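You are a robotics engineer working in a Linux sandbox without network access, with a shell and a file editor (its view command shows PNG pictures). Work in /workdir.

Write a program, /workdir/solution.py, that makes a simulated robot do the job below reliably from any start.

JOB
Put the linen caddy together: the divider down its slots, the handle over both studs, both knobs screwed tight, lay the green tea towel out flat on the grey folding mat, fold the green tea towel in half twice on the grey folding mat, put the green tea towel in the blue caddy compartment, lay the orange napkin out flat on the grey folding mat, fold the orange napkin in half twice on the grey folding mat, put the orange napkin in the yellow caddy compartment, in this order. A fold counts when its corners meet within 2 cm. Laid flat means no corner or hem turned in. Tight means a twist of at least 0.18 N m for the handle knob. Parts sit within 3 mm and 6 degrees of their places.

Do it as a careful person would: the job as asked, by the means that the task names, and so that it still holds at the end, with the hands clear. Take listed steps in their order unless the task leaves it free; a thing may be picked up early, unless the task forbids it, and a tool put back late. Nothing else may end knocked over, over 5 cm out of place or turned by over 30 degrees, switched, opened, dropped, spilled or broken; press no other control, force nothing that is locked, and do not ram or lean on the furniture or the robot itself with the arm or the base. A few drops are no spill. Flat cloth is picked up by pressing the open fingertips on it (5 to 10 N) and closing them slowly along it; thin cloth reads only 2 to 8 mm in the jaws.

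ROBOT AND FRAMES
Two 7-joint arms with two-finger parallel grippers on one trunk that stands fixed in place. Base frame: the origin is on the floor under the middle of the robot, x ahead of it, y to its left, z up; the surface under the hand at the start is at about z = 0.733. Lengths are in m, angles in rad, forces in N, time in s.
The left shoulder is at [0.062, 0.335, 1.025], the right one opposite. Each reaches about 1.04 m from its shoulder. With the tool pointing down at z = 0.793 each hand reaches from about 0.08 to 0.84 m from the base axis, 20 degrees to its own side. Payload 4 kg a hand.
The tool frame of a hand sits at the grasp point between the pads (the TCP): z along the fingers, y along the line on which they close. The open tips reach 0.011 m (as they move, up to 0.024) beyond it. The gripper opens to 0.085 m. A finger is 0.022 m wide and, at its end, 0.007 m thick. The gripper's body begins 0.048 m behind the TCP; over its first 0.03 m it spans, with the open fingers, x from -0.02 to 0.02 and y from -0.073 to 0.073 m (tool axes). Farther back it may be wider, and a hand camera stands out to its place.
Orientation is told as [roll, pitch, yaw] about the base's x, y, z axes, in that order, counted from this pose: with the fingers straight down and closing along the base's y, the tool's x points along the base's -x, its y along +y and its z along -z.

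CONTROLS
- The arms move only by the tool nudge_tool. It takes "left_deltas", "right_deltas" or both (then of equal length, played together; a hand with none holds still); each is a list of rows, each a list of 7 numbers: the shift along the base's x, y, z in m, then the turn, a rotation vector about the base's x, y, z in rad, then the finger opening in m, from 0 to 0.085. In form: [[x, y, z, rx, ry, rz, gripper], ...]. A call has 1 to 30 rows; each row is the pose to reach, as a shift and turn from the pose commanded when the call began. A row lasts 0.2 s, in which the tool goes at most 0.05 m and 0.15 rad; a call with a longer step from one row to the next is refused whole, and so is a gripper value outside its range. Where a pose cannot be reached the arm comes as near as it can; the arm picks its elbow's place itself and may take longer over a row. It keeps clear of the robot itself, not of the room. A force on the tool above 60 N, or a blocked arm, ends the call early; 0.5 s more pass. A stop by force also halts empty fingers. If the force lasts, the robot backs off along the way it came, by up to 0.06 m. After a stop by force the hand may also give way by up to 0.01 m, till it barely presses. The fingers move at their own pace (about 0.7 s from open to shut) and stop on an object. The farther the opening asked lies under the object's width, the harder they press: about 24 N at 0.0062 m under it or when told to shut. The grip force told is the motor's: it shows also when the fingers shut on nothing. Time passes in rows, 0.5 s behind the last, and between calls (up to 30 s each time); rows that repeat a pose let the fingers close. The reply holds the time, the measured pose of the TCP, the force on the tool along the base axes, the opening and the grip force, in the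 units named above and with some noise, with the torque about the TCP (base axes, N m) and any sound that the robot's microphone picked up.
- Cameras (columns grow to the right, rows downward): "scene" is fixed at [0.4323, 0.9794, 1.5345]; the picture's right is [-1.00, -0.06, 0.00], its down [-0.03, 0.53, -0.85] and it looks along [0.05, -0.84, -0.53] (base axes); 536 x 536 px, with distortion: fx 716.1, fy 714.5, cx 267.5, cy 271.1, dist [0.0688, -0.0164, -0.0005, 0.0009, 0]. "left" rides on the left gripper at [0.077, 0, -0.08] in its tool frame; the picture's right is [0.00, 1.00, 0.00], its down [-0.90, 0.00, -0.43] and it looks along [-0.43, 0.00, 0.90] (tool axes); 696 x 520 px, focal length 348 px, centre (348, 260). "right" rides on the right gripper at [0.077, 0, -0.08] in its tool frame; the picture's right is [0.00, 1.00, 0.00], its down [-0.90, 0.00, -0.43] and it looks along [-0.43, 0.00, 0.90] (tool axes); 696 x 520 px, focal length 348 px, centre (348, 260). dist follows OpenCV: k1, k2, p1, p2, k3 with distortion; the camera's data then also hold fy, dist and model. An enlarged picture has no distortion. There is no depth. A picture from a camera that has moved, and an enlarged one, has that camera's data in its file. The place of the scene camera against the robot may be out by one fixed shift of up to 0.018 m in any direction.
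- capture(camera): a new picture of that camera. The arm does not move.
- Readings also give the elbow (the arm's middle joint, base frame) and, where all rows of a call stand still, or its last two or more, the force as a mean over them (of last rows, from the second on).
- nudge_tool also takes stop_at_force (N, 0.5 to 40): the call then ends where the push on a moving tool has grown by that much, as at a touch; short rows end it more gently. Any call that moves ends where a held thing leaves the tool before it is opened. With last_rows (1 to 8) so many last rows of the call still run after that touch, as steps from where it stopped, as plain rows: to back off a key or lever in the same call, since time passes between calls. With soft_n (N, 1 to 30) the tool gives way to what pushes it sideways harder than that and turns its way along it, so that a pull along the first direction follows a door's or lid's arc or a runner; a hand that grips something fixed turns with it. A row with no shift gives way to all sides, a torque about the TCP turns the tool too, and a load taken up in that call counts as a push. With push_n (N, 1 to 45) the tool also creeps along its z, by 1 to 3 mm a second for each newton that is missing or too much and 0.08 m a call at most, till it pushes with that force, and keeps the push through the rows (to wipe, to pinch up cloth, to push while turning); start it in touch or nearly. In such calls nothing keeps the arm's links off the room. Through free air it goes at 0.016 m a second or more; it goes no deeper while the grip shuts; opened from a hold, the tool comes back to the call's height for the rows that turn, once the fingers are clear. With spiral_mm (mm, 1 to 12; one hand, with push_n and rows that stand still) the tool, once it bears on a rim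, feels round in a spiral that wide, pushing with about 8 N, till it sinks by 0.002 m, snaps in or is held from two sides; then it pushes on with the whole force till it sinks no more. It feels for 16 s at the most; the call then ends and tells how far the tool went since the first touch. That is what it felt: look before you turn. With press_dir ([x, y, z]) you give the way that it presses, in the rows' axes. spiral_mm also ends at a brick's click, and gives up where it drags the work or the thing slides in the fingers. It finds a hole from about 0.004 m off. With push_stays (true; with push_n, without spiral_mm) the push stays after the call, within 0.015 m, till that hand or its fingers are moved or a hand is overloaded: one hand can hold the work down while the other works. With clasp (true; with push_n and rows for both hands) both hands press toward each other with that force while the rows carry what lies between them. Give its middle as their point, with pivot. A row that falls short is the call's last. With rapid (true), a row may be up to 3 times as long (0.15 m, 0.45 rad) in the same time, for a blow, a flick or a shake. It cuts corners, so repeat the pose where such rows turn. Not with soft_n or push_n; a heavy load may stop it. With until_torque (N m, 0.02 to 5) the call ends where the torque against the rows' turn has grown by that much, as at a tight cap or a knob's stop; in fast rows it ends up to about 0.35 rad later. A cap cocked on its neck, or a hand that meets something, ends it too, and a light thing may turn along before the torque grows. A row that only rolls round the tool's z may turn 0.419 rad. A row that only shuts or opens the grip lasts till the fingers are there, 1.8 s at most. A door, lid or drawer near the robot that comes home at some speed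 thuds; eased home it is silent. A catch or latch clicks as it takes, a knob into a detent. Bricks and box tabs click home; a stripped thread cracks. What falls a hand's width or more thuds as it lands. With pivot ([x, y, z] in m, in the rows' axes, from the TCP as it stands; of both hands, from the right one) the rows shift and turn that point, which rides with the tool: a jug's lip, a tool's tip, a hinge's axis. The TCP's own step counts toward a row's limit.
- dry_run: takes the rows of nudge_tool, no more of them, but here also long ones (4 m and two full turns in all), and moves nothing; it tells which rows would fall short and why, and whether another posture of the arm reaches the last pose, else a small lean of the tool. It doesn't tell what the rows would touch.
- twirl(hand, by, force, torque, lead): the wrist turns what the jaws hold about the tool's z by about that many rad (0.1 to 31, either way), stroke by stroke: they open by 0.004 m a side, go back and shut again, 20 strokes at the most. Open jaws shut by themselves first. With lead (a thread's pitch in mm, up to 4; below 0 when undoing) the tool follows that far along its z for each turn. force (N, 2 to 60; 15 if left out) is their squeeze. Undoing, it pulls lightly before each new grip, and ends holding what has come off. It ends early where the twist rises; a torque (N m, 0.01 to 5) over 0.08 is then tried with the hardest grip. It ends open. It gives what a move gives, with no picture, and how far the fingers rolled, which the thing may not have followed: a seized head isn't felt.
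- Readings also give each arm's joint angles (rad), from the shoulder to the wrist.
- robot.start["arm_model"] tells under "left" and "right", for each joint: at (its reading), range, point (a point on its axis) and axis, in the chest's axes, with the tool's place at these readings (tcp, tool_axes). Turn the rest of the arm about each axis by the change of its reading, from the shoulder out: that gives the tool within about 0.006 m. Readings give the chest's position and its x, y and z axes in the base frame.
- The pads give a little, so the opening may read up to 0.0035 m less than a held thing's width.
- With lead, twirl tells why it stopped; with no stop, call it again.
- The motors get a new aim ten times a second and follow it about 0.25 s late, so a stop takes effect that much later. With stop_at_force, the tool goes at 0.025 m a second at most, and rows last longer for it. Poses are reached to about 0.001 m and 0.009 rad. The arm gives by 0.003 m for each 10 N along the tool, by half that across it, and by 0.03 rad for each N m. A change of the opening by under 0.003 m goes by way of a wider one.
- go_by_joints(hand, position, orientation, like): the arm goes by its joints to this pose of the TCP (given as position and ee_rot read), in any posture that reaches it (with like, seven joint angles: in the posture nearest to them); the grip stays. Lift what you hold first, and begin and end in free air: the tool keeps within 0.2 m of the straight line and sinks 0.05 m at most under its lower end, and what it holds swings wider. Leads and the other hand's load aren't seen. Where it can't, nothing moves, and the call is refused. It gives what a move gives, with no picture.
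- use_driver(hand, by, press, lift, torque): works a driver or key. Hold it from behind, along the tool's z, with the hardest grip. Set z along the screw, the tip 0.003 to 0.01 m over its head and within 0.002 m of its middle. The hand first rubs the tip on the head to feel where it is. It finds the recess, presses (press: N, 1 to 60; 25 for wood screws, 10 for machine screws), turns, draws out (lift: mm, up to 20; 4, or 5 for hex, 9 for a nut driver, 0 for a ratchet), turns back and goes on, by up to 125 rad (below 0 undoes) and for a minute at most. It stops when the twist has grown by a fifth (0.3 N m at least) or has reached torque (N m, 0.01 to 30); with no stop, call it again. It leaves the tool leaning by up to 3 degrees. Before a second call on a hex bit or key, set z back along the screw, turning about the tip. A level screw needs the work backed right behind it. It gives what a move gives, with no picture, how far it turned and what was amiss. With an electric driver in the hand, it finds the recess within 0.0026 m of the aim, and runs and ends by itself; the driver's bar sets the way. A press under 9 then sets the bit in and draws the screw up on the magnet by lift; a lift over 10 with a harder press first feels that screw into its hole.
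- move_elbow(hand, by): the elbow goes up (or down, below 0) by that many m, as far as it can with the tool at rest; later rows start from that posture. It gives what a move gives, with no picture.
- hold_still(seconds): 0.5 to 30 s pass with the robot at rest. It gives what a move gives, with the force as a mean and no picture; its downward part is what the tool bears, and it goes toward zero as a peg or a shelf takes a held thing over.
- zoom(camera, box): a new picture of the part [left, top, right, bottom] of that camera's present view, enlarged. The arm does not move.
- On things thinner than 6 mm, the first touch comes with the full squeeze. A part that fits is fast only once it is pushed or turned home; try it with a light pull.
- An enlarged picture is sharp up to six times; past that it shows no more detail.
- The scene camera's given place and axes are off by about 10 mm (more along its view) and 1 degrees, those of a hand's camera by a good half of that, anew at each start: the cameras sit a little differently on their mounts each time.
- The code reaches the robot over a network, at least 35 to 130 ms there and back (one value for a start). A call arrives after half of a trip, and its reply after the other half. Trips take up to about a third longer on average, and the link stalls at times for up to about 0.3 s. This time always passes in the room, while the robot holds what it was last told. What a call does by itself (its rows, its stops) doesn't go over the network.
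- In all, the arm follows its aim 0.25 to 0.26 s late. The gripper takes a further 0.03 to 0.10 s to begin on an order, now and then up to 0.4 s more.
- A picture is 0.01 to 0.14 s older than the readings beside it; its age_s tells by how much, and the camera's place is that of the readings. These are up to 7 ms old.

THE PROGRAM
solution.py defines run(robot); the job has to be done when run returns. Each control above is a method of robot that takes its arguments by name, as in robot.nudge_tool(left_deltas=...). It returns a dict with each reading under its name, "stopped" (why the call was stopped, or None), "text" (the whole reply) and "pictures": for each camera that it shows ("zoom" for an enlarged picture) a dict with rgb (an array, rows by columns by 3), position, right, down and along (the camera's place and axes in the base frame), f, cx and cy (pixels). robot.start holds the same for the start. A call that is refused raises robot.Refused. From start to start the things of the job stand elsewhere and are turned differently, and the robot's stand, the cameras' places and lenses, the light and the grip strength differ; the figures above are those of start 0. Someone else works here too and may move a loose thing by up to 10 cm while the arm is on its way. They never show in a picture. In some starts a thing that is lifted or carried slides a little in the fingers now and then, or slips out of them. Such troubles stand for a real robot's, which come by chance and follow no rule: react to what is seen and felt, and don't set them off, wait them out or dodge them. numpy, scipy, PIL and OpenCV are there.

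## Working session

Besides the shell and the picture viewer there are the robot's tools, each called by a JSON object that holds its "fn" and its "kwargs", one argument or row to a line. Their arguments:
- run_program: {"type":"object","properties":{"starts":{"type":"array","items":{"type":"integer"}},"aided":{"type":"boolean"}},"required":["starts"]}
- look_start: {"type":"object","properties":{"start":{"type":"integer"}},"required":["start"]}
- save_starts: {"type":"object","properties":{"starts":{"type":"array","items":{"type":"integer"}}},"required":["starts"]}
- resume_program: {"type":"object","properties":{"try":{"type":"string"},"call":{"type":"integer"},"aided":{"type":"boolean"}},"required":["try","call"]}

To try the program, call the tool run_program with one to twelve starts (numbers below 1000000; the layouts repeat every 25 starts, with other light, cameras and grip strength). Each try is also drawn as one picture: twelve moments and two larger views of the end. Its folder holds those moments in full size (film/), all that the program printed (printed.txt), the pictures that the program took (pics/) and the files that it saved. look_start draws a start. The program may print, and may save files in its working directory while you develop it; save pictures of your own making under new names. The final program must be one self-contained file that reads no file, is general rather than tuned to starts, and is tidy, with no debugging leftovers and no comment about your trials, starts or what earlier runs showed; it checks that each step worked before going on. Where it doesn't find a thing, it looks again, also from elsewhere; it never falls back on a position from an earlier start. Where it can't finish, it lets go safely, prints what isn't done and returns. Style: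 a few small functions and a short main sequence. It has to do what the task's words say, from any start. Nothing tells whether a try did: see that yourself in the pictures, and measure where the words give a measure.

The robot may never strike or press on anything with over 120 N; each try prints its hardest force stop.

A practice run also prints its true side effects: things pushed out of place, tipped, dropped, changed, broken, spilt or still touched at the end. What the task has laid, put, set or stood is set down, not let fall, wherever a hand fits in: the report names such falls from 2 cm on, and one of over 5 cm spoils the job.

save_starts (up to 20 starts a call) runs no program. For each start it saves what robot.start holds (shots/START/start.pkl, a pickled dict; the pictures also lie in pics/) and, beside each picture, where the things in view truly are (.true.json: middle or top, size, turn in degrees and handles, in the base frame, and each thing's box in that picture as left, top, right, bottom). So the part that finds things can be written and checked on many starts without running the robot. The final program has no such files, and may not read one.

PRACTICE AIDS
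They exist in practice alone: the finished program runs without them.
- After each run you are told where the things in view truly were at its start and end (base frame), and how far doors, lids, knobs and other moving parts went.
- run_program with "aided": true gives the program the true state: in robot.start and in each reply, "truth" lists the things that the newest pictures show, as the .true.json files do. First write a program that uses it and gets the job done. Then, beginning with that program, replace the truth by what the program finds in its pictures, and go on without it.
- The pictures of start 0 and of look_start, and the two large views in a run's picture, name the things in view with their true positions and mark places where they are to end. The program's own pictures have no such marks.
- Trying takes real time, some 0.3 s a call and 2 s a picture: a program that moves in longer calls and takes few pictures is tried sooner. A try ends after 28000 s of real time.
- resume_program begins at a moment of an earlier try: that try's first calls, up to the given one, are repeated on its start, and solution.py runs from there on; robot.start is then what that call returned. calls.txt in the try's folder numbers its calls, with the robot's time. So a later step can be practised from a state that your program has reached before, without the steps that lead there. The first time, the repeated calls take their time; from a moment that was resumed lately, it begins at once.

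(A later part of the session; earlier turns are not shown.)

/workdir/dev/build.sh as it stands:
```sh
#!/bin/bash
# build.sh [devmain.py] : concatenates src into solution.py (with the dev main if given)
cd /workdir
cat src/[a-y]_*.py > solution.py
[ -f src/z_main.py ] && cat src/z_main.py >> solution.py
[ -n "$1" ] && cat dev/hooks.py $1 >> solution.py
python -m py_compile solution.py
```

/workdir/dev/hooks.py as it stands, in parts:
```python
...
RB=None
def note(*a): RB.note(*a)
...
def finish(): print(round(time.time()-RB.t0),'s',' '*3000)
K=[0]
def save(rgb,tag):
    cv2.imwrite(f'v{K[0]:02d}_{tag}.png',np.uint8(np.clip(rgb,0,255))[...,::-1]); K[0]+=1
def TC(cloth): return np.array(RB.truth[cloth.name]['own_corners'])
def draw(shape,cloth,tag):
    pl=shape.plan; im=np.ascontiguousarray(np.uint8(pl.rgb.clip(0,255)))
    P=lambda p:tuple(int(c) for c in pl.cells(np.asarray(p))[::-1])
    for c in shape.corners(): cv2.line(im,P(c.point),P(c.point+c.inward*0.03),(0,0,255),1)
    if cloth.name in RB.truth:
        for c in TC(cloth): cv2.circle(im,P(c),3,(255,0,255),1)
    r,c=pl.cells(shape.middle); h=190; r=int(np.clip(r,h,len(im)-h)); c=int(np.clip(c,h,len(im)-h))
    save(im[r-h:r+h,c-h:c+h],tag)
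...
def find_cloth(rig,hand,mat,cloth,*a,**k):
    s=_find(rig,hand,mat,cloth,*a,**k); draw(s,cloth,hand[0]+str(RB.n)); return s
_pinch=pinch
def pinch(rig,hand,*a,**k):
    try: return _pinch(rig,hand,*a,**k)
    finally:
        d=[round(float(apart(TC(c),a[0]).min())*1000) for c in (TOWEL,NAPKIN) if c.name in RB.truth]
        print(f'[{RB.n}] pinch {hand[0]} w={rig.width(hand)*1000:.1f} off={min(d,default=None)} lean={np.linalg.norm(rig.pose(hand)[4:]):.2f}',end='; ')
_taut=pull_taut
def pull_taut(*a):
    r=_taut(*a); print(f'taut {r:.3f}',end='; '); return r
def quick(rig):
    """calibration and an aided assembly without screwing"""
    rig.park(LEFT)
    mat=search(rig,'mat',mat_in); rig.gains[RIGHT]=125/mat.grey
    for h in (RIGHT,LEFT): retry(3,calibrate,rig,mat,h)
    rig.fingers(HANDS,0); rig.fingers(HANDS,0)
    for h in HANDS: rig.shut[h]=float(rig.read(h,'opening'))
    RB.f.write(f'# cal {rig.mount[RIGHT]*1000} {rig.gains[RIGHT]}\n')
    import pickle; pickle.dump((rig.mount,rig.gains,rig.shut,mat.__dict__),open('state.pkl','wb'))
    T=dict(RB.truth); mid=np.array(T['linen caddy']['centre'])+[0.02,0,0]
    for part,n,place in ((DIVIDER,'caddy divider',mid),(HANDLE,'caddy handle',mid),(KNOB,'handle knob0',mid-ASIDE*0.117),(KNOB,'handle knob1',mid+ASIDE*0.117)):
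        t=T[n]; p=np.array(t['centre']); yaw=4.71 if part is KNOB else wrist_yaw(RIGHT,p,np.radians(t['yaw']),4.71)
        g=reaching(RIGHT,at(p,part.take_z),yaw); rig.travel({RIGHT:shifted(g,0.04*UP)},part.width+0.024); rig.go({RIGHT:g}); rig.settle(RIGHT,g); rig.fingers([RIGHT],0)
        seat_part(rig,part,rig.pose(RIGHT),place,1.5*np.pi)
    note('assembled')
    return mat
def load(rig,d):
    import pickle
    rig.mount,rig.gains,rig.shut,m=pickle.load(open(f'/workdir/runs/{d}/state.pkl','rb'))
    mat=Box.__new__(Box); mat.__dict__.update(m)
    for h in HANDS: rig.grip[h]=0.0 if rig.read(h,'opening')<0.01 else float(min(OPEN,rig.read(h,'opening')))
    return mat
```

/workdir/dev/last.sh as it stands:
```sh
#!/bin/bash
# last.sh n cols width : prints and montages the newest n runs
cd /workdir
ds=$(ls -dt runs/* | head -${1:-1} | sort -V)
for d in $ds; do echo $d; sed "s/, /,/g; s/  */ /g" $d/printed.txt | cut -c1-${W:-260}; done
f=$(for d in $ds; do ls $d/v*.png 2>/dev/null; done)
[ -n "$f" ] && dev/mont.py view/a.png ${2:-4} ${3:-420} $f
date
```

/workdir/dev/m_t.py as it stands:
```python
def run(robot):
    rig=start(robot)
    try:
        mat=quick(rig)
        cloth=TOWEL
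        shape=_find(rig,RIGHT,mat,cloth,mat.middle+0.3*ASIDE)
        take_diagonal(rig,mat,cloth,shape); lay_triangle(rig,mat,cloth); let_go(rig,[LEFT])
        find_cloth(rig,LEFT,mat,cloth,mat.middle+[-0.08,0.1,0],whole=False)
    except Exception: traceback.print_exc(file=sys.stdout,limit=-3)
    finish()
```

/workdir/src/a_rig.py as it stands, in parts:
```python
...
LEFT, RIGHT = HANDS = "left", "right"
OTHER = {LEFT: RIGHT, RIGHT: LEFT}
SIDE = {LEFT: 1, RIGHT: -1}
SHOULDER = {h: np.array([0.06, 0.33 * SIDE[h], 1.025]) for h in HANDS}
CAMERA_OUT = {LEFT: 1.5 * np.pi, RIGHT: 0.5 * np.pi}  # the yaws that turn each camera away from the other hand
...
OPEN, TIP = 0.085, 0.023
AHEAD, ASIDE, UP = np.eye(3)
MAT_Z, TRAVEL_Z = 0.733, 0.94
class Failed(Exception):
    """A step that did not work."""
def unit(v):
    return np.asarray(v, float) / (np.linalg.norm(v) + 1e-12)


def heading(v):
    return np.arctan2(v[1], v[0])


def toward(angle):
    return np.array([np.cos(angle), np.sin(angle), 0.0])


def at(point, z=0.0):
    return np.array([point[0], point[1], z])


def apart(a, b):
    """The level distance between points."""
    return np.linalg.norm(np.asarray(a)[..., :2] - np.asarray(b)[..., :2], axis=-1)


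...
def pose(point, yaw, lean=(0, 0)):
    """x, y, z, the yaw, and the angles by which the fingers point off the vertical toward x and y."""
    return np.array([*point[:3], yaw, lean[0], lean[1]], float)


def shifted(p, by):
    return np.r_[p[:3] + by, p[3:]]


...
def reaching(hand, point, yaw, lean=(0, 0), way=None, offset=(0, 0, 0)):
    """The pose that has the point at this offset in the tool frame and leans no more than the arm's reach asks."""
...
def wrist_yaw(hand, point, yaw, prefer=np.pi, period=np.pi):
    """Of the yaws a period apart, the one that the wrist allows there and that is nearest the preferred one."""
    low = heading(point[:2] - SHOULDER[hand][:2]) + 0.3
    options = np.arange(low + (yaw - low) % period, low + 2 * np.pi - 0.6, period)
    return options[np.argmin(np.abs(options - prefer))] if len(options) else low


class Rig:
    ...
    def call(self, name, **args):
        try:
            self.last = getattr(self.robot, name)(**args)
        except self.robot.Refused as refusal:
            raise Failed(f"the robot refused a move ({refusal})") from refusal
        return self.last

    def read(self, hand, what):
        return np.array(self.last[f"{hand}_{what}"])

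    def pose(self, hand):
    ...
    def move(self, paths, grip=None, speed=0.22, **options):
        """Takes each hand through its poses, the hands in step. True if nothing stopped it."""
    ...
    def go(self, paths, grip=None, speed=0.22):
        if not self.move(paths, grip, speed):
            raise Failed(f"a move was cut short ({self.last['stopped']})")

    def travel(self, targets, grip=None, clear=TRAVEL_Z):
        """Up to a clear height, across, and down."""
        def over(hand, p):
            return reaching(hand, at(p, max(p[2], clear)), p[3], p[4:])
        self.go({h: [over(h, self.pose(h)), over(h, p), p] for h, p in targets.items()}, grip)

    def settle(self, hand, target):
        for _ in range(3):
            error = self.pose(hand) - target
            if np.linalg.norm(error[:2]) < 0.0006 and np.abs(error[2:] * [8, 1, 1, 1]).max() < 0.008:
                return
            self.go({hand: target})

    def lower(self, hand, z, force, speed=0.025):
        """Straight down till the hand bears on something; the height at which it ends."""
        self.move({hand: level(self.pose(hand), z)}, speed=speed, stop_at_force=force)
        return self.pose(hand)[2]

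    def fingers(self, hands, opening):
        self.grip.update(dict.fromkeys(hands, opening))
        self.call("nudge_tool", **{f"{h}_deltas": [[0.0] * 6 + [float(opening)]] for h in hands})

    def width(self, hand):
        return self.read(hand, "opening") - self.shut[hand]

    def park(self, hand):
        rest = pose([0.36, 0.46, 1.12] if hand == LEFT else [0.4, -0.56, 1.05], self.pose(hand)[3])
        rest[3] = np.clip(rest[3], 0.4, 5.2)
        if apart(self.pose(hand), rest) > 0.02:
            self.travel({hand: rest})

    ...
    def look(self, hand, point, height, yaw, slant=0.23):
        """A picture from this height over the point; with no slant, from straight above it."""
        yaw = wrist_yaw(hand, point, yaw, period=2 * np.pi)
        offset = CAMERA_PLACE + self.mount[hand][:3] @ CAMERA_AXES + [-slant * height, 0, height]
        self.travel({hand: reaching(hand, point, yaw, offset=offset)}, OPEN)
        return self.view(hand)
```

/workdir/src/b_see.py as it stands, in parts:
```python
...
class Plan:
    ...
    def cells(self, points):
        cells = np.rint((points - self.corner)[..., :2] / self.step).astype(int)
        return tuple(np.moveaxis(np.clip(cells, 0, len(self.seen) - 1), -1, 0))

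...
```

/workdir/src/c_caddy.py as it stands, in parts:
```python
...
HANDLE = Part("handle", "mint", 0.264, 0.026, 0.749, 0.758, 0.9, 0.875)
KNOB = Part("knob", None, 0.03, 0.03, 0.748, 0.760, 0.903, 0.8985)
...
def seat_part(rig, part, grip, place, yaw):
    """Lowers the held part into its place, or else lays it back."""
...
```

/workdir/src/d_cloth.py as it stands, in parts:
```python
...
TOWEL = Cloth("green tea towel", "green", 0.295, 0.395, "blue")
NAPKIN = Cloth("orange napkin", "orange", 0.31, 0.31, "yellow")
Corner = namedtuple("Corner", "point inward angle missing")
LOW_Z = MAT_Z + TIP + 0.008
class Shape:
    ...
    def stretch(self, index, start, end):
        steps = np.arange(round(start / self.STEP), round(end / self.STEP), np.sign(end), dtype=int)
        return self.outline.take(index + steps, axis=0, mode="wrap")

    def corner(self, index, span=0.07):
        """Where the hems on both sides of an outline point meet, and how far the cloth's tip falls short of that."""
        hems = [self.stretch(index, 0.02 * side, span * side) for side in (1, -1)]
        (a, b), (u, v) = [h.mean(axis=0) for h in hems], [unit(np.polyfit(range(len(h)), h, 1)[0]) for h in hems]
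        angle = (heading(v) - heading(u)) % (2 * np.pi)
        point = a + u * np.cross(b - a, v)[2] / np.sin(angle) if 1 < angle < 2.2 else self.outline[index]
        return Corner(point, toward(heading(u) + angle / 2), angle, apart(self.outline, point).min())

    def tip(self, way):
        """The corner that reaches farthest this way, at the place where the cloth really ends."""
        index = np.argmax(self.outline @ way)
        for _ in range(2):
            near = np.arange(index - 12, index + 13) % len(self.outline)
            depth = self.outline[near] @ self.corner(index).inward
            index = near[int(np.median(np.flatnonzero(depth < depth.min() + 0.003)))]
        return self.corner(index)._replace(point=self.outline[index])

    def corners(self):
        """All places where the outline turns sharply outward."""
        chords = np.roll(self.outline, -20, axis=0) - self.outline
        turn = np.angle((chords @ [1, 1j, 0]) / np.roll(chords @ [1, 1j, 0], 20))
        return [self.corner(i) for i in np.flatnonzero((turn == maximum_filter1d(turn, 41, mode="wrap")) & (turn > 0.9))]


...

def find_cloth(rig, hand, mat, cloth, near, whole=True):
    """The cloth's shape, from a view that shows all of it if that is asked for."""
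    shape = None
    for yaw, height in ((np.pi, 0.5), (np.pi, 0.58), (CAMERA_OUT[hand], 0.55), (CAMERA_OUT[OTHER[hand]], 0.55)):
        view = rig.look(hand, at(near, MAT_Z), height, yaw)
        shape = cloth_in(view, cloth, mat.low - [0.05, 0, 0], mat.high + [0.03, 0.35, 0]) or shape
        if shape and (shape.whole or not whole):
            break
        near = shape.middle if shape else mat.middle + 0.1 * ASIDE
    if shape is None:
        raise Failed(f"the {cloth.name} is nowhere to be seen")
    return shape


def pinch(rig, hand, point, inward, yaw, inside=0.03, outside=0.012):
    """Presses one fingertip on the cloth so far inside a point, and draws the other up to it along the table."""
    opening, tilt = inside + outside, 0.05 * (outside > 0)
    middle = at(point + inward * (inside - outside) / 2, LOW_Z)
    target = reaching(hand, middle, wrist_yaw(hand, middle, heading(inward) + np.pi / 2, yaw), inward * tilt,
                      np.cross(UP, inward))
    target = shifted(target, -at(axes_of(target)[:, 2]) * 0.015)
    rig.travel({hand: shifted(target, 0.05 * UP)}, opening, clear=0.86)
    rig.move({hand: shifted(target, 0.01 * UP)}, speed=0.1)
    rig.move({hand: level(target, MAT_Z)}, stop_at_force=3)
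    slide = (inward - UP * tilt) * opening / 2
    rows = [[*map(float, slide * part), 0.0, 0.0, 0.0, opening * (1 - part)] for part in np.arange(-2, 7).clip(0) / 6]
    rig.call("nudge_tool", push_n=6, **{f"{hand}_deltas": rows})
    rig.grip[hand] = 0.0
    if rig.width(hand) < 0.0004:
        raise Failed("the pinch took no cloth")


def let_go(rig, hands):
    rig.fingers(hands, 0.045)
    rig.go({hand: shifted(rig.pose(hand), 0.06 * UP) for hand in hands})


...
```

```bash
cd /workdir && cp src/d_cloth.py dev/old_d_cloth.py && python - <<'E'
s=open('src/d_cloth.py').read()
s=s.replace('Corner = namedtuple("Corner", "point inward angle missing")','Corner = namedtuple("Corner", "index point tip inward angle")')
s=s.replace('''        """Where the hems on both sides of an outline point meet, and how far the cloth's tip falls short of that."""''','''        """Where the hems on both sides of an outline point would meet, and the tip at which the cloth really ends."""''')
s=s.replace('''        return Corner(point, toward(heading(u) + angle / 2), angle, apart(self.outline, point).min())
''','''        inward, near = toward(heading(u) + angle / 2), self.stretch(index, -0.025, 0.025)
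        tip = near[near @ inward < (near @ inward).min() + 0.002].mean(axis=0)
        return Corner(index, point, tip, inward, angle)
''')
a=s.index('    def tip(self, way)'); b=s.index('    def corners(self)')
s=s[:a]+s[b:]
s=s.replace("view = rig.look(hand, at(near, MAT_Z), height, yaw)","view = rig.look(RIGHT, at(near, MAT_Z), height, yaw, 0.33)")
s=s.replace('''def find_cloth(rig, hand, mat, cloth, near, whole=True):
    """The cloth's shape, from a view that shows all of it if that is asked for."""
    shape = None
''','''def find_cloth(rig, mat, cloth, near):
    """The cloth's shape, if possible from a view that shows all of it."""
    shape = None
    rig.park(LEFT)
''').replace("(CAMERA_OUT[hand], 0.55), (CAMERA_OUT[OTHER[hand]], 0.55)","(0.5 * np.pi, 0.55), (1.5 * np.pi, 0.55)").replace("if shape and (shape.whole or not whole):","if shape and shape.whole:")
s=s.replace("mat.low - [0.05, 0, 0]","mat.low - [0.05, 0.01, 0]")
a=s.index('def pull_taut'); 
s=s[:a]+'''def pull_taut(rig, longest):
    """Draws the hands apart till the cloth between them is taut; how far apart they end."""
    left, right = rig.pose(LEFT), rig.pose(RIGHT)
    more = unit(left[:3] - right[:3]) * (longest - apart(left, right))
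    if rig.move({LEFT: shifted(left, more)}, speed=0.015, stop_at_force=1.2):
        raise Failed("the cloth does not come taut between the hands")
    return apart(rig.pose(LEFT), rig.pose(RIGHT))


# ---------------------------------------------------------------- laying a cloth out flat

SLANT = unit([0.45, -0.89, 0])  # the line along which a cloth is drawn out, clear of the caddy and the other cloth


def near_left(mat):
    """Where a cloth that is laid out has its near left corner."""
    return np.array([max(0.34, mat.low[0] + 0.04), mat.high[1] - 0.025, LOW_Z])


def trail(rig, mat, cloth):
    """Lets the cloth hang from the right hand and draws it out on the table, so that its lowest corner trails."""
    diagonal, end = np.hypot(cloth.width, cloth.length), mat.middle + [0.14, -0.1, 0]
    here, yaw = rig.pose(RIGHT), heading(-SLANT) + np.pi / 2
    rig.go({RIGHT: [reaching(RIGHT, at(here, LOW_Z + 0.7 * diagonal), here[3]),
                    reaching(RIGHT, at(end - SLANT * (diagonal + 0.07), LOW_Z + diagonal), yaw)]})
    rig.call("hold_still", seconds=1.0)
    rig.go({RIGHT: [reaching(RIGHT, at(end - SLANT * back, LOW_Z + up), yaw)
                    for back, up in ((0.25, 0.25), (0.03, 0.08), (0, 0))]}, speed=0.18)
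    let_go(rig, [RIGHT])
    return end - SLANT * diagonal * 0.45


def take_anywhere(rig, mat, shape):
    """Pinches the cloth a little inside its edge, on the side that is nearest the right arm."""
    depth = cv2.distanceTransform(np.uint8(binary_fill_holes(shape.mask)), cv2.DIST_L2, 5) * shape.plan.step
    points = shape.plan.points(np.argwhere(depth > min(0.025, 0.8 * depth.max())))
    point = points[np.argmin(apart(points, mat.middle - 0.1 * AHEAD))]
    across = np.cross(UP, unit(at(point - SHOULDER[RIGHT])))
    pinch(rig, RIGHT, point - across * 0.025, across, 0, 0.05, 0)


def likeliest_hem(shape, cloth):
    """The two corners that look most like the ends of one hem, and how much they differ from such."""
    def doubt(a, b):
        run = (b.index - a.index) % len(shape.outline) * shape.STEP
        chord = apart(a.tip, b.tip)
        length = min(abs(run - cloth.width), abs(run - cloth.length) + 0.015)
        return length / 0.04 + (run - chord) / 0.05 + (abs(a.angle - np.pi / 2) + abs(b.angle - np.pi / 2)) / 0.5
    pairs = [(a, b) for a in shape.corners() for b in shape.corners() if apart(a.tip, b.tip) > 0.19]
    return min(((doubt(*pair), pair) for pair in pairs), key=lambda found: found[0], default=(np.inf, None))


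def take_hem(rig, pair):
    """Pinches both ends of a hem. Gives for each hand the yaw at which the hem runs across in front of the robot."""
    pair = sorted(pair, key=lambda corner: corner.tip @ SLANT)
    swing = np.pi / 2 - heading(pair[0].tip - pair[1].tip) % (2 * np.pi)
    yaws = {}
    for hand, corner in zip(HANDS[::-1], pair[::-1]):
        turn = swing + (np.pi / 2 - heading(corner.inward) - swing) % np.pi - np.pi / 2
        pinch(rig, hand, corner.tip, corner.inward, turn + SIDE[hand] * np.pi / 4)
        yaws[hand] = rig.pose(hand)[3] + turn
        here = rig.pose(hand)
        if hand == RIGHT:
            rig.go({hand: reaching(hand, at(here, LOW_Z + 0.005), here[3], unit(pair[0].tip - pair[1].tip) * 0.3)})
    return yaws


def lay_by_hem(rig, mat, cloth, yaws):
    """Lets the cloth hang from both hands, stretches it and lays it down away from the robot."""
    start = near_left(mat)

    def hands(span, way):
        wide = min(span, 0.37)
        places = {LEFT: [0, -0.02, 0], RIGHT: [np.sqrt(span ** 2 - wide ** 2), -0.02 - wide, 0]}
        return {hand: [reaching(hand, start + places[hand] + [ahead, 0, up], yaws[hand] + SIDE[hand] * turn,
                                -SIDE[hand] * ASIDE * lean) for ahead, up, turn, lean in way] for hand in HANDS}
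    span = apart(rig.pose(LEFT), rig.pose(RIGHT))
    rig.go({hand: reaching(hand, at(rig.pose(hand), LOW_Z + 0.2), rig.pose(hand)[3]) for hand in HANDS})
    rig.go(hands(span, [(-0.04, cloth.length + 0.03, 0, 0.3)]))
    span = pull_taut(rig, np.hypot(cloth.width, cloth.length) + 0.03) - 0.004
    drop = min(cloth.length, cloth.width * cloth.length / (span + 0.04))
    rig.go(hands(span, [(-0.09, drop, 0, 0.3)]), speed=0.1)
    rig.go(hands(span, [(0.06, drop - 0.09, 0, 0.3), (drop - 0.12, 0.07, 0.4, 0.1), (drop - 0.06, 0.018, np.pi / 4, 0),
                        (drop - 0.02, 0, np.pi / 4, 0)]), speed=0.15)
    let_go(rig, HANDS)
    return start + [drop / 2, -span / 2, 0]


def flatten_step(rig, mat, cloth, shape):
    doubt, pair = likeliest_hem(shape, cloth)
    if shape.area > 0.3 * cloth.width * cloth.length and doubt < 4 and shape.middle[1] < mat.high[1]:
        return lay_by_hem(rig, mat, cloth, take_hem(rig, pair))
    tips = [c for c in shape.corners() if 0.3 < apart(c.tip, SHOULDER[RIGHT]) < 0.7 and c.angle < 1.9]
    if tips and shape.middle[1] < mat.high[1]:
        corner = max(tips, key=lambda c: (shape.middle - c.tip) @ SLANT)
        pinch(rig, RIGHT, corner.tip, corner.inward, 0)
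    else:
        take_anywhere(rig, mat, shape)
    return trail(rig, mat, cloth)
'''
s=s.replace('def pinch(rig, hand, point, inward, yaw, inside=0.03, outside=0.012):','def pinch(rig, hand, point, inward, turn, inside=0.03, outside=0.012):')
s=s.replace('''    target = reaching(hand, middle, wrist_yaw(hand, middle, heading(inward) + np.pi / 2, yaw), inward * tilt,
                      np.cross(UP, inward))
''','''    yaw = wrist_yaw(hand, middle, heading(inward) + np.pi / 2, heading(middle - SHOULDER[hand]) + np.pi - turn / 2)
    target = reaching(hand, middle, yaw, inward * tilt, np.cross(UP, inward))
''')
open('src/d_cloth.py','w').write(s)

h=open('dev/hooks.py').read()
a=h.index('def draw('); b=h.index('_pinch=pinch')
h=h[:a]+'''import pickle
def draw(shape,cloth,tag,marks=()):
    pl=shape.plan; im=np.ascontiguousarray(np.uint8(pl.rgb.clip(0,255)))
    P=lambda p:tuple(int(c) for c in pl.cells(np.asarray(p))[::-1])
    for c in shape.corners(): cv2.line(im,P(c.tip-c.inward*0.005),P(c.tip-c.inward*0.025),(0,0,255),1)
    for c in marks: cv2.line(im,P(c.tip-c.inward*0.005),P(c.tip-c.inward*0.025),(255,255,0),3)
    if cloth.name in RB.truth:
        for c in TC(cloth): cv2.circle(im,P(c),4,(255,0,255),2)
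        tag+=f"_o{RB.truth[cloth.name]['lies_open']:.2f}"
    tag+=f"_a{shape.area/cloth.width/cloth.length:.2f}"
    r,c=pl.cells(shape.middle); h=170; r=int(np.clip(r,h,len(im)-h)); c=int(np.clip(c,h,len(im)-h))
    pickle.dump(dict(outline=shape.outline,rgb=np.uint8(pl.rgb.clip(0,255)),corner=pl.corner,step=pl.step,truth=RB.truth.get(cloth.name),cloth=tuple(cloth)),open(f's{K[0]:02d}.pkl','wb'))
    save(im[r-h:r+h,c-h:c+h],tag)
'''+h[b:]
h=h.replace('''        print(f'[{RB.n}] pinch {hand[0]} w={rig.width(hand)*1000:.1f} off={min(d,default=None)} lean={np.linalg.norm(rig.pose(hand)[4:]):.2f}',end='; ')''','''        print(f'{hand[0]} w{rig.width(hand)*1000:.1f} o{min(d,default=None)}',end='; ')''')
a=h.index("        t=T[n]; p=np.array"); b=h.index("    note('assembled')")
h=h[:a]+'''        for k in range(3):
            t=T[n]; p=np.array(t['centre']); yaw=4.71 if part is KNOB else wrist_yaw(RIGHT,p,np.radians(t['yaw']),4.71)
            if p[1]<mat.low[1]: break
            try:
                g=reaching(RIGHT,at(p,part.take_z if p[2]>0.75 or not k else 0.758),yaw); rig.travel({RIGHT:shifted(g,0.04*UP)},OPEN if k else part.width+0.024); rig.go({RIGHT:g}); rig.settle(RIGHT,g); rig.fingers([RIGHT],0)
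                if seat and not k: seat_part(rig,part,rig.pose(RIGHT),place,1.5*np.pi)
                else:
                    if rig.width(RIGHT)<0.005: raise Failed('empty')
                    o={'caddy divider':[0.07,0,0],'caddy handle':[0.12,-0.16,0],'handle knob0':[0.14,0.05,0],'handle knob1':[0.14,-0.05,0]}[n]
                    rig.travel({RIGHT:reaching(RIGHT,at(mid+o,g[2]+0.03),np.pi if part is HANDLE else 4.71)}); rig.lower(RIGHT,g[2],3); rig.fingers([RIGHT],min(OPEN,rig.width(RIGHT)+0.02))
                break
            except Failed as e:
                print(n,e); rig.look(RIGHT,mat.middle-0.1*ASIDE,0.55,np.pi); T=dict(RB.truth)
'''+h[b:]
h=h.replace("def quick(rig):","def quick(rig,seat=True):")
open('dev/hooks.py','w').write(h)
open('dev/m_t.py','w').write('''def dump_towel(rig,mat,shape):
    take_anywhere(rig,mat,shape); c=np.array(RB.truth['linen caddy']['centre'])+[-0.11,0,0]; y=rig.pose(RIGHT)[3]
    rig.go({RIGHT:[reaching(RIGHT,at(rig.pose(RIGHT),1.22),y),reaching(RIGHT,at(c,1.25),1.57)]}); rig.call('hold_still',seconds=1.5)
    rig.go({RIGHT:reaching(RIGHT,at(c,0.85),1.57)}); let_go(rig,[RIGHT])
def run(robot):
    rig=start(robot)
    try:
        mat=quick(rig)
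        for cloth in (TOWEL,NAPKIN):
            near=mat.middle+0.3*ASIDE
            for i in range(8):
                shape=find_cloth(rig,mat,cloth,near); d,pair=likeliest_hem(shape,cloth)
                draw(shape,cloth,f'{RB.n}_d{d:.1f}',pair or ())
                if i==7: break
                print(f'|{K[0]-1}:',end='')
                try: near=flatten_step(rig,mat,cloth,shape)
                except Failed as e:
                    print('FAILED',e); let_go(rig,HANDS); near=mat.middle
            print()
            if cloth is TOWEL: dump_towel(rig,mat,shape)
    except Exception: traceback.print_exc(file=sys.stdout,limit=-3)
    finish()
''')
E
dev/build.sh dev/m_t.py; cat dev/mont.py
```

```text
#!/usr/bin/env python3
"""mont.py out cols width files..."""
import sys, cv2, numpy as np, os
def mont(files, cols, w, label=True):
    ims=[]
    for f in files:
        im=cv2.imread(f) if isinstance(f,str) else f
        h=int(round(im.shape[0]*w/im.shape[1]))
        im=cv2.resize(im,(w,h),interpolation=cv2.INTER_AREA if w<im.shape[1] else cv2.INTER_CUBIC)
        if label and isinstance(f,str):
            t='/'.join(p for p in f.split('/')[-3:] if p not in('pics','runs'))[:-4]
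            cv2.putText(im,t,(3,13),0,0.42,(0,0,0),3); cv2.putText(im,t,(3,13),0,0.42,(0,255,255),1)
        ims.append(im)
    H=max(i.shape[0] for i in ims)
    ims=[np.pad(i,((0,H-i.shape[0]),(0,0),(0,0))) for i in ims]
    while len(ims)%cols: ims.append(np.zeros_like(ims[0]))
    return np.vstack([np.hstack(ims[r:r+cols]) for r in range(0,len(ims),cols)])
if __name__=='__main__':
    cv2.imwrite(sys.argv[1],mont(sys.argv[4:],int(sys.argv[2]),int(sys.argv[3])))
```

{"fn": "run_program", "kwargs": {
  "starts": [3,6,11,20],
  "aided": true
}}

```text
start 3: the program ran to its end; ended at 415 s after 317 calls; force stops 0; side effects: none; picture: runs/037_start3/film.png
truly, at the start (base frame, m): caddy divider middle [0.616, -0.199, 0.761], turned 92.0 degrees; caddy handle middle [0.417, -0.148, 0.741], turned -90.0 degrees; handle knob middle [0.462, -0.345, 0.744], turned -47.0 degrees; handle knob middle [0.624, -0.361, 0.744], turned -37.0 degrees; green tea towel middle [0.408, 0.165, 0.746], its own corners [[0.402, 0.256, 0.731], [0.363, 0.202, 0.735], [0.502, 0.066, 0.731], [0.533, 0.121, 0.732]], 28% lying open; grey folding mat top [0.55, -0.185, 0.733], turned -90.0 degrees; blue caddy compartment top [0.429, -0.545, 0.736], turned -90.0 degrees; orange napkin middle [0.716, 0.169, 0.75], its own corners [[0.747, 0.2, 0.73], [0.798, 0.142, 0.758], [0.791, 0.128, 0.751], [0.62, 0.226, 0.731]], 23% lying open; yellow caddy compartment top [0.672, -0.545, 0.736], turned -90.0 degrees; fountain tower middle [0.49, 0.378, 0.797], turned -90.0 degrees; fountain auger middle [0.585, 0.398, 0.819], turned -90.0 degrees; peg stand middle [0.585, 0.398, 0.741], turned -90.0 degrees; linen caddy middle [0.54, -0.545, 0.805], turned -90.0 degrees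; small tier middle [0.375, 0.393, 0.743], turned -90.0 degrees; medium tier middle [0.475, 0.483, 0.743], turned -90.0 degrees
truly, at the end (base frame, m): caddy divider middle [0.563, -0.546, 0.764], turned 89.0 degrees; caddy handle middle [0.68, -0.705, 0.738], turned -180.0 degrees; handle knob middle [0.56, -0.662, 0.883], turned -47.0 degrees; handle knob middle [0.564, -0.428, 0.883], turned -42.0 degrees; green tea towel middle [0.408, 0.165, 0.746], its own corners [[0.402, 0.256, 0.731], [0.363, 0.202, 0.735], [0.502, 0.066, 0.731], [0.533, 0.121, 0.732]], 28% lying open; grey folding mat top [0.55, -0.185, 0.733], turned -90.0 degrees; blue caddy compartment top [0.431, -0.543, 0.736], turned -91.0 degrees; orange napkin middle [0.716, 0.169, 0.75], its own corners [[0.747, 0.2, 0.73], [0.798, 0.142, 0.758], [0.791, 0.128, 0.751], [0.62, 0.226, 0.731]], 23% lying open; yellow caddy compartment top [0.674, -0.547, 0.736], turned -91.0 degrees; fountain tower middle [0.49, 0.378, 0.797], turned -90.0 degrees; small tier middle [0.375, 0.393, 0.743], turned -90.0 degrees; fountain auger middle [0.585, 0.398, 0.819], turned -90.0 degrees; medium tier middle [0.475, 0.483, 0.743], turned -90.0 degrees; fountain base middle [0.49, 0.633, 0.772], turned -90.0 degrees; auger cap middle [0.58, 0.498, 0.742], turned -90.0 degrees; peg stand middle [0.585, 0.398, 0.741], turned -90.0 degrees

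start 6: the program ran to its end; ended at 565 s after 269 calls; force stops 0; side effects: none; picture: runs/037_start6/film.png
truly, at the start (base frame, m): caddy divider middle [0.769, -0.275, 0.761], turned -43.0 degrees; caddy handle middle [0.668, -0.131, 0.741], turned -6.0 degrees; handle knob middle [0.518, -0.296, 0.744], turned 41.0 degrees; handle knob middle [0.634, -0.26, 0.744], turned 119.0 degrees; green tea towel middle [0.492, 0.18, 0.747], its own corners [[0.475, 0.269, 0.731], [0.44, 0.197, 0.732], [0.589, 0.089, 0.731], [0.626, 0.186, 0.732]], 28% lying open; grey folding mat top [0.65, -0.185, 0.733], turned -90.0 degrees; blue caddy compartment top [0.529, -0.545, 0.736], turned -90.0 degrees; orange napkin middle [0.76, 0.183, 0.749], its own corners [[0.788, 0.201, 0.73], [0.819, 0.133, 0.734], [0.832, 0.182, 0.75], [0.663, 0.271, 0.731]], 24% lying open; yellow caddy compartment top [0.772, -0.545, 0.736], turned -90.0 degrees; fountain tower middle [0.59, 0.378, 0.797], turned -90.0 degrees; fountain auger middle [0.685, 0.398, 0.819], turned -90.0 degrees; small tier middle [0.475, 0.393, 0.743], turned -90.0 degrees; peg stand middle [0.685, 0.398, 0.741], turned -90.0 degrees; medium tier middle [0.575, 0.483, 0.743], turned -90.0 degrees; linen caddy middle [0.64, -0.545, 0.805], turned -90.0 degrees
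truly, at the end (base frame, m): caddy divider middle [0.659, -0.544, 0.764], turned -90.0 degrees; caddy handle middle [0.66, -0.544, 0.858], turned -90.0 degrees; handle knob middle [0.659, -0.66, 0.883], turned 42.0 degrees; handle knob middle [0.659, -0.426, 0.883], turned 119.0 degrees; green tea towel middle [0.519, -0.566, 0.763], its own corners [[0.542, -0.562, 0.737], [0.522, -0.539, 0.74], [0.467, -0.563, 0.751], [0.5, -0.566, 0.737]], 14% lying open; grey folding mat top [0.65, -0.185, 0.733], turned -90.0 degrees; blue caddy compartment top [0.528, -0.544, 0.736], turned -90.0 degrees; orange napkin middle [0.57, -0.17, 0.735], its own corners [[0.706, -0.001, 0.734], [0.405, -0.042, 0.743], [0.438, -0.337, 0.734], [0.714, -0.286, 0.75]], 93% lying open; yellow caddy compartment top [0.771, -0.543, 0.736], turned -90.0 degrees; fountain crown middle [0.45, 0.498, 0.742], turned -90.0 degrees; small tier middle [0.475, 0.393, 0.743], turned -90.0 degrees; fountain tower middle [0.59, 0.378, 0.797], turned -90.0 degrees; medium tier middle [0.575, 0.483, 0.743], turned -90.0 degrees

start 11: the program ran to its end; ended at 796 s after 349 calls; force stops 1, the hardest at 60 N; side effects: none; picture: runs/037_start11/film.png
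truly, at the start (base frame, m): caddy divider middle [0.327, -0.205, 0.761], turned 87.0 degrees; caddy handle middle [0.584, -0.222, 0.741], turned 6.0 degrees; handle knob middle [0.362, -0.456, 0.744], turned 138.0 degrees; handle knob middle [0.505, -0.376, 0.744], turned 36.0 degrees; green tea towel middle [0.294, 0.027, 0.747], its own corners [[0.287, 0.116, 0.731], [0.251, 0.057, 0.733], [0.389, -0.057, 0.734], [0.313, 0.005, 0.781]], 26% lying open; grey folding mat top [0.5, -0.285, 0.733], turned -90.0 degrees; blue caddy compartment top [0.378, -0.645, 0.736], turned -90.0 degrees; orange napkin middle [0.58, 0.085, 0.746], its own corners [[0.623, 0.095, 0.732], [0.668, 0.046, 0.734], [0.582, -0.029, 0.731], [0.518, 0.2, 0.732]], 31% lying open; yellow caddy compartment top [0.621, -0.645, 0.736], turned -90.0 degrees; linen caddy middle [0.49, -0.645, 0.805], turned -90.0 degrees; fountain tower middle [0.44, 0.278, 0.797], turned -90.0 degrees; fountain auger middle [0.535, 0.297, 0.819], turned -90.0 degrees; small tier middle [0.325, 0.293, 0.743], turned -90.0 degrees
truly, at the end (base frame, m): caddy divider middle [0.513, -0.641, 0.764], turned 90.0 degrees; caddy handle middle [0.513, -0.642, 0.858], turned 90.0 degrees; handle knob middle [0.514, -0.759, 0.883], turned 136.0 degrees; handle knob middle [0.513, -0.525, 0.883], turned 37.0 degrees; green tea towel middle [0.396, -0.676, 0.757], its own corners [[0.398, -0.552, 0.742], [0.368, -0.627, 0.747], [0.4, -0.618, 0.742], [0.401, -0.701, 0.737]], 19% lying open; grey folding mat top [0.5, -0.285, 0.733], turned -90.0 degrees; blue caddy compartment top [0.382, -0.642, 0.736], turned -90.0 degrees; orange napkin middle [0.497, -0.246, 0.735], its own corners [[0.372, -0.1, 0.734],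 [0.372, -0.387, 0.734], [0.651, -0.392, 0.734], [0.635, -0.104, 0.743]], 91% lying open; yellow caddy compartment top [0.625, -0.641, 0.736], turned -90.0 degrees; fountain base middle [0.44, 0.533, 0.772], turned -90.0 degrees; fountain tower middle [0.44, 0.278, 0.797], turned -90.0 degrees; fountain crown middle [0.3, 0.398, 0.742], turned -90.0 degrees; medium tier middle [0.425, 0.383, 0.743], turned -90.0 degrees; fountain auger middle [0.535, 0.297, 0.819], turned -90.0 degrees; small tier middle [0.325, 0.293, 0.743], turned -90.0 degrees; auger cap middle [0.53, 0.398, 0.742], turned -90.0 degrees

start 20: the program ran to its end; ended at 552 s after 282 calls; force stops 5, the hardest at 70 N; side effects: none; picture: runs/037_start20/film.png
truly, at the start (base frame, m): caddy divider middle [0.577, -0.195, 0.761], turned 94.0 degrees; caddy handle middle [0.329, -0.192, 0.741], turned -100.0 degrees; handle knob middle [0.443, -0.157, 0.744], turned 69.0 degrees; handle knob middle [0.432, -0.334, 0.744], turned -70.0 degrees; green tea towel middle [0.351, 0.122, 0.747], its own corners [[0.332, 0.21, 0.731], [0.307, 0.143, 0.731], [0.44, 0.016, 0.731], [0.489, 0.082, 0.732]], 29% lying open; grey folding mat top [0.5, -0.235, 0.733], turned -90.0 degrees; blue caddy compartment top [0.379, -0.595, 0.736], turned -90.0 degrees; orange napkin middle [0.65, 0.127, 0.746], its own corners [[0.686, 0.146, 0.731], [0.724, 0.081, 0.736], [0.712, 0.067, 0.735], [0.568, 0.227, 0.731]], 28% lying open; yellow caddy compartment top [0.622, -0.595, 0.736], turned -90.0 degrees; linen caddy middle [0.49, -0.595, 0.805], turned -90.0 degrees; fountain tower middle [0.44, 0.328, 0.797], turned -90.0 degrees; fountain auger middle [0.535, 0.348, 0.819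], turned -90.0 degrees; peg stand middle [0.535, 0.348, 0.741], turned -90.0 degrees; small tier middle [0.325, 0.343, 0.743], turned -90.0 degrees
truly, at the end (base frame, m): caddy divider middle [0.585, -0.616, 0.743], turned 89.0 degrees; caddy handle middle [0.516, -0.614, 0.858], turned -91.0 degrees; handle knob middle [0.513, -0.73, 0.883], turned 69.0 degrees; handle knob middle [0.518, -0.496, 0.883], turned -70.0 degrees; green tea towel middle [0.378, -0.634, 0.762], its own corners [[0.367, -0.642, 0.737], [0.406, -0.618, 0.774], [0.402, -0.528, 0.738], [0.313, -0.655, 0.74]], 15% lying open; grey folding mat top [0.5, -0.235, 0.733], turned -90.0 degrees; blue caddy compartment top [0.384, -0.611, 0.736], turned -91.0 degrees; orange napkin middle [0.518, -0.187, 0.738], its own corners [[0.468, 0.009, 0.731], [0.371, -0.274, 0.741], [0.573, -0.386, 0.745], [0.518, -0.133, 0.734]], 59% lying open; yellow caddy compartment top [0.627, -0.616, 0.736], turned -91.0 degrees; fountain tower middle [0.44, 0.328, 0.797], turned -90.0 degrees; fountain auger middle [0.535, 0.348, 0.819], turned -90.0 degrees; small tier middle [0.325, 0.343, 0.743], turned -90.0 degrees; peg stand middle [0.535, 0.348, 0.741], turned -90.0 degrees
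```

```bash
cd /workdir && W=900 dev/last.sh 4 8 240
```

```text
runs/037_start3
caddy handle the handle did not go into its place
[104 t=202.4] assembled
|0:r w42.0 o35; |1:r w33.4 o35; |2:r w41.1 o34; |3:r w41.6 o34; |4:r w32.9 o33; |5:r w33.5 o34; |6:r w32.9 o34; 
r w33.7 o34; |8:r w33.6 o84; |9:r w32.9 o83; |10:r w24.7 o84; |11:r w25.5 o84; |12:r w25.0 o84; |13:r w24.6 o84; |14:r w24.7 o83; 
229 s 
runs/037_start6
[87 t=165.8] assembled
|0:r w1.8 o56; |1:r w0.1 o27; FAILED the pinch took no cloth
|2:r w0.0 o26; FAILED the pinch took no cloth
|3:r w0.0 o26; FAILED the pinch took no cloth
|4:r w0.0 o26; FAILED the pinch took no cloth
|5:r w0.1 o26; FAILED the pinch took no cloth
|6:r w0.0 o26; FAILED the pinch took no cloth

r w3.2 o115; |8:r w3.8 o83; |9:r w1.6 o30; |10:r w1.7 o29; l w2.0 o55; taut 0.299; |11:r w2.1 o27; |12:r w2.0 o31; l w6.4 o49; taut 0.314; |13:r w1.5 o29; l w1.7 o31; taut 0.278; |14:r w2.1 o33; l w1.4 o29; taut 0.302; 
477 s 
runs/037_start11
[101 t=201.5] assembled
|0:r w3.9 o50; |1:r w6.5 o53; l w1.9 o31; taut 0.382; |2:r w2.9 o32; l w1.5 o31; taut 0.253; |3:r w2.9 o29; l w1.6 o26; taut 0.264; |4:r w2.1 o31; l w1.9 o32; taut 0.276; |5:r w2.0 o26; l w2.4 o28; taut 0.262; |6:r w41.8 o17; FAILED a move was cut short (stopped in row 9 (right hand): the force on the tool passed its limit at 60 N (the readings are from after the stop); the commanded pose is now the measured one)

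r w2.6 o45; |8:r w7.2 o26; |9:r w5.1 o45; l w5.4 o68; taut 0.316; |10:r w1.7 o29; l w0.0 o30; FAILED the pinch took no cloth
|11:r w1.6 o32; l w1.9 o30; taut 0.288; |12:r w2.0 o32; l w1.6 o32; taut 0.301; |13:r w1.9 o29; l w1.5 o31; taut 0.288; |14:r w1.6 o31; l w2.2 o31; taut 0.283; 
709 s 
runs/037_start20
caddy divider a move was cut short (stopped in row 14 (right hand): the held thing left the tool; the commanded pose is now the measured one)
[106 t=172.4] assembled
|0:r w4.2 o30; |1:r w2.7 o26; l w2.7 o42; taut 0.397; |2:r w41.7 o7; FAILED a move was cut short (stopped in row 11 (right hand): the force on the tool passed its limit at 60 N (the readings are from after the stop); the commanded pose is now the measured one)
|3:r w42.2 o4; FAILED a move was cut short (stopped in row 10 (right hand): the force on the tool passed its limit at 60 N (the readings are from after the stop); the commanded pose is now the measured one)
|4:r w42.4 o38; FAILED a move was cut short (stopped in row 10 (right hand): the force on the tool passed its limit at 70 N (the readings are from after the stop); the commanded pose is now the measured one)
|5:r w42.2 o6; FAILED a move was cut short (stopped in row 10 (right hand): the force on the tool passed its limit at 60 N (the readings are from after the stop); the commanded pose is now the measured one)
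|6:r w42.3 o4; FAILED a move was cut short (stopped in row 10 (right hand): the force on the tool passed its limit at 60 N (the readings are from after the stop); the commanded pose is now the measured one)

r w8.8 o156; |8:r w2.8 o35; |9:r w2.0 o31; l w1.6 o30; taut 0.294; |10:r w2.0 o30; l w1.6 o32; taut 0.288; |11:r w1.6 o27; |12:r w2.0 o29; |13:r w1.9 o29; l w6.2 o121; FAILED a move was cut short (stopped in row 3 (left hand): the held thing left the tool; the commanded pose is now the measured one)
|14:r w1.3 o28; l w1.8 o116; taut 0.361; 
489 s 
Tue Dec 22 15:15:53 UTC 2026
```

```bash
cd /workdir && dev/mont.py view/a.png 8 245 runs/037_start6/v0[0-1]*.png runs/037_start20/v0[0-5]*.png runs/037_start6/v0[89]*.png runs/037_start6/v1*.png runs/037_start11/v*.png runs/037_start20/v0[89]*.png runs/037_start20/v1*.png; grep -n "^10[5-9]\|^11[0-3]" runs/037_start3/log.txt | cut -c1-330; echo; grep -B3 -m1 "passed its limit" runs/037_start20/log.txt | cut -c1-300;  grep -B3 -m1 "passed its limit" runs/037_start11/log.txt | cut -c1-300; grep "^10[0-9] " runs/037_start6/log.txt | cut -c1-300
```

```text
107:105 t=206.5 (1.7s) nudge_tool {'right_deltas': 14} | R p[0.5726,-0.0592,1.1107] r[-0.068,0.164,-2.805] F[0.3,0.3,0.2] M[-0.03,0.02,-0.02] o0.085 g0.1 q7=-0.651 {'right hand out of reach,approached as far as the arm can': 'row 12 (row 12: joint 1 at its end (1 is at the shoulder); short by 0.036 m and 0.105 rad)'}
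108:106 t=206.5 (0.6s) capture {'camera': 'right'}
109:107 t=207.9 (0.6s) nudge_tool {'right_deltas': 8} | R p[0.5591,-0.0458,1.0831] r[-0.056,0.152,-2.758] F[-0.6,0.0,-0.5] M[-0.04,0.01,0.0] o0.0499 g0.0 q7=-0.682 {'right hand out of reach,approached as far as the arm can': 'row 1 (row 1: joint 1 at its end (1 is at the shoulder); short by 0.009 m and 0.017 rad)'}
110:108 t=208.9 (0.5s) nudge_tool {'right_deltas': 18} | R p[0.5521,-0.0371,1.0573] r[-0.05,0.141,-2.733] F[0.3,0.9,-0.1] M[0.04,0.04,-0.01] o0.0499 g0.0 q7=-0.71 {'right hand out of reach,approached as far as the arm can': 'row 2 (row 2: joint 1 at its end (1 is at the shoulder); short by 0.011 m and 0.017 rad)'}
111:109 t=211.6 (1.1s) nudge_tool {'right_deltas': 8,'stop_at_force': 3} | R p[0.5403,-0.0258,1.0154] r[-0.04,0.134,-2.684] F[0.2,-0.4,-0.2] M[-0.02,0.01,0.03] o0.0499 g0.0 q7=-0.752 {'right hand out of reach,approached as far as the arm can': 'row 2 (row 2: joint 1 at its end (1 is at the shoulder); short by 0.045 m and 0.052 r
112:110 t=213.5 (1.0s) nudge_tool {'push_n': 6,'right_deltas': 9} | R p[0.5399,-0.0236,1.0086] r[-0.04,0.135,-2.693] F[-0.2,0.0,-0.2] M[0.0,-0.04,-0.01] o0.0422 g0.1 q7=-0.77 {'right hand out of reach,approached as far as the arm can': 'row 4 (row 4: joint 1 at its end (1 is at the shoulder); short by 0.0 m and 0.0 rad)'}
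113:111 t=214.8 (0.5s) nudge_tool {'right_deltas': 10} | R p[0.5399,-0.0236,1.0086] r[-0.04,0.135,-2.693] F[-0.3,-0.1,-0.5] M[0.0,0.0,-0.01] o0.0001 g34.6 q7=-0.77 {'right hand out of reach,approached as far as the arm can': 'row 1 (row 1: joint 1 at its end (1 is at the shoulder); short by 0.04 m and 0.052 rad)'}
114:112 t=216.3 (0.6s) hold_still {'seconds': 1.0} {'left_mean force': [0.06,0.29,0.16],'right_mean force': [-0.21,-0.01,0.18]}
115:113 t=217.1 (0.4s) nudge_tool {'right_deltas': 12} | R p[0.5488,-0.0342,1.0104] r[-0.04,0.115,-2.693] F[-0.4,0.2,-0.7] M[0.02,0.02,0.0] o0.0001 g34.8 q7=-0.752 {'right hand out of reach,approached as far as the arm can': 'row 1 (row 1: joint 1 at its end (1 is at the shoulder); short by 0.021 m and 0.07 rad)'}

138 t=246.6 (0.6s) capture {'camera': 'right'}
139 t=248.1 (0.5s) nudge_tool {'right_deltas': 3} | R p[0.6036,-0.2761,1.2441] r[-0.026,0.162,3.142] F[-0.1,-0.3,-1.0] M[-0.01,0.01,-0.01] o0.0852 g0.2 q7=-0.047
140 t=248.1 (0.5s) capture {'camera': 'right'}
141 t=251.1 (1.1s) nudge_tool {'right_deltas': 11} | R p[0.7283,-0.4065,0.8912] r[-0.007,0.035,-2.15] F[-2.1,-0.3,-0.3] M[0.08,-0.3,0.03] o0.0417 g0.1 q7=1.155 STOP:stopped in row 11 (right hand): the force on the tool passed its limit at 60 N (the readings are from after the stop); the commanded po
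209 t=466.9 (1.7s) nudge_tool {'left_deltas': 19} | L p[0.3604,0.4594,1.121] r[-0.004,0.0,2.354] F[-0.2,-0.8,0.1] M[0.01,0.02,0.01] o0.0453 g0.1 q7=1.206
210 t=469.4 (0.8s) nudge_tool {'right_deltas': 9} | R p[0.6215,-0.2132,1.145] r[0.0,0.005,3.131] F[-0.3,-0.2,-0.8] M[0.06,0.07,0.0] o0.085 g0.1 q7=-0.086
211 t=469.4 (0.6s) capture {'camera': 'right'}
212 t=472.1 (0.9s) nudge_tool {'right_deltas': 9} | R p[0.728,-0.3628,0.877] r[0.009,0.059,-2.365] F[-2.6,-0.3,2.0] M[-0.01,-0.2,-0.03] o0.0418 g0.1 q7=0.998 STOP:stopped in row 9 (right hand): the force on the tool passed its limit at 60 N (the readings are from after the stop); the commanded pose 
100 t=193.6 (0.9s) capture {'camera': 'right'}
101 t=197.2 (1.7s) nudge_tool {'right_deltas': 15} | R p[0.8472,-0.2467,0.8543] r[0.223,0.022,-1.555] F[-0.8,-1.0,-0.4] M[-0.01,-0.04,0.0] o0.0428 g0.1 q7=1.464 {'right hand out of reach,approached as far as the arm can': 'row 13 (row 13: joint 4 at its end (1 is at the shoulder); short by 0.003 m a
102 t=198.2 (0.5s) nudge_tool {'right_deltas': 5} | R p[0.8466,-0.2471,0.8512] r[0.218,0.019,-1.557] F[-0.1,0.2,0.6] M[0.01,-0.03,-0.01] o0.0428 g0.0 q7=1.463 {'right hand out of reach,approached as far as the arm can': 'row 1 (row 1: joint 4 at its end (1 is at the shoulder); short by 0.014 m and 0
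103 t=199.2 (0.5s) nudge_tool {'right_deltas': 3,'stop_at_force': 3} | R p[0.845,-0.2475,0.8458] r[0.209,0.018,-1.557] F[0.5,0.0,-0.6] M[-0.01,-0.01,0.0] o0.0423 g0.0 q7=1.468 {'right hand out of reach,approached as far as the arm can': 'row 1 (row 1: joint 4 at its end (1 is at the shoulder); short
104 t=201.6 (1.1s) nudge_tool {'push_n': 6,'right_deltas': 9} | R p[0.8259,-0.2473,0.837] r[0.211,0.019,-1.557] F[-0.1,-0.9,0.4] M[0.02,0.01,-0.03] o0.0001 g26.0 q7=1.328
105 t=202.9 (0.5s) nudge_tool {'left_deltas': 1,'right_deltas': 1} | L p[0.3619,0.4584,1.1184] r[0.003,-0.005,-1.674] F[-0.9,0.6,0.1] M[-0.02,0.0,-0.01] o0.0448 g0.1 q7=-1.061 | R p[0.8258,-0.2474,0.836] r[0.209,0.019,-1.557] F[-0.1,0.1,-0.1] M[0.0,-0.01,-0.02] o0.045 g0.0 q7=1.328 {'left_mean force
106 t=204.1 (0.6s) nudge_tool {'left_deltas': 2,'right_deltas': 2} | L p[0.3621,0.4592,1.1781] r[0.005,-0.005,-1.674] F[0.5,-0.4,0.8] M[-0.01,-0.03,-0.02] o0.0448 g0.0 q7=-1.061 | R p[0.8257,-0.247,0.8973] r[0.209,0.021,-1.557] F[1.2,0.7,0.8] M[0.0,0.01,-0.02] o0.045 g0.0 q7=1.386
107 t=208.1 (1.8s) nudge_tool {'right_deltas': 13} | R p[0.6631,-0.2056,1.1688] r[-0.044,0.199,3.136] F[0.2,0.3,-0.2] M[0.0,0.0,0.04] o0.085 g0.1 q7=-0.307
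108 t=208.1 (0.7s) capture {'camera': 'right'}
109 t=212.0 (1.6s) nudge_tool {'right_deltas': 14} | R p[0.8463,-0.2452,0.8537] r[0.218,0.037,-1.627] F[-0.3,-0.1,-0.7] M[0.03,-0.08,-0.01] o0.0416 g0.0 q7=1.388 {'right hand out of reach,approached as far as the arm can': 'row 13 (row 13: joint 4 at its end (1 is at the shoulder); short by 0.019 m 
```

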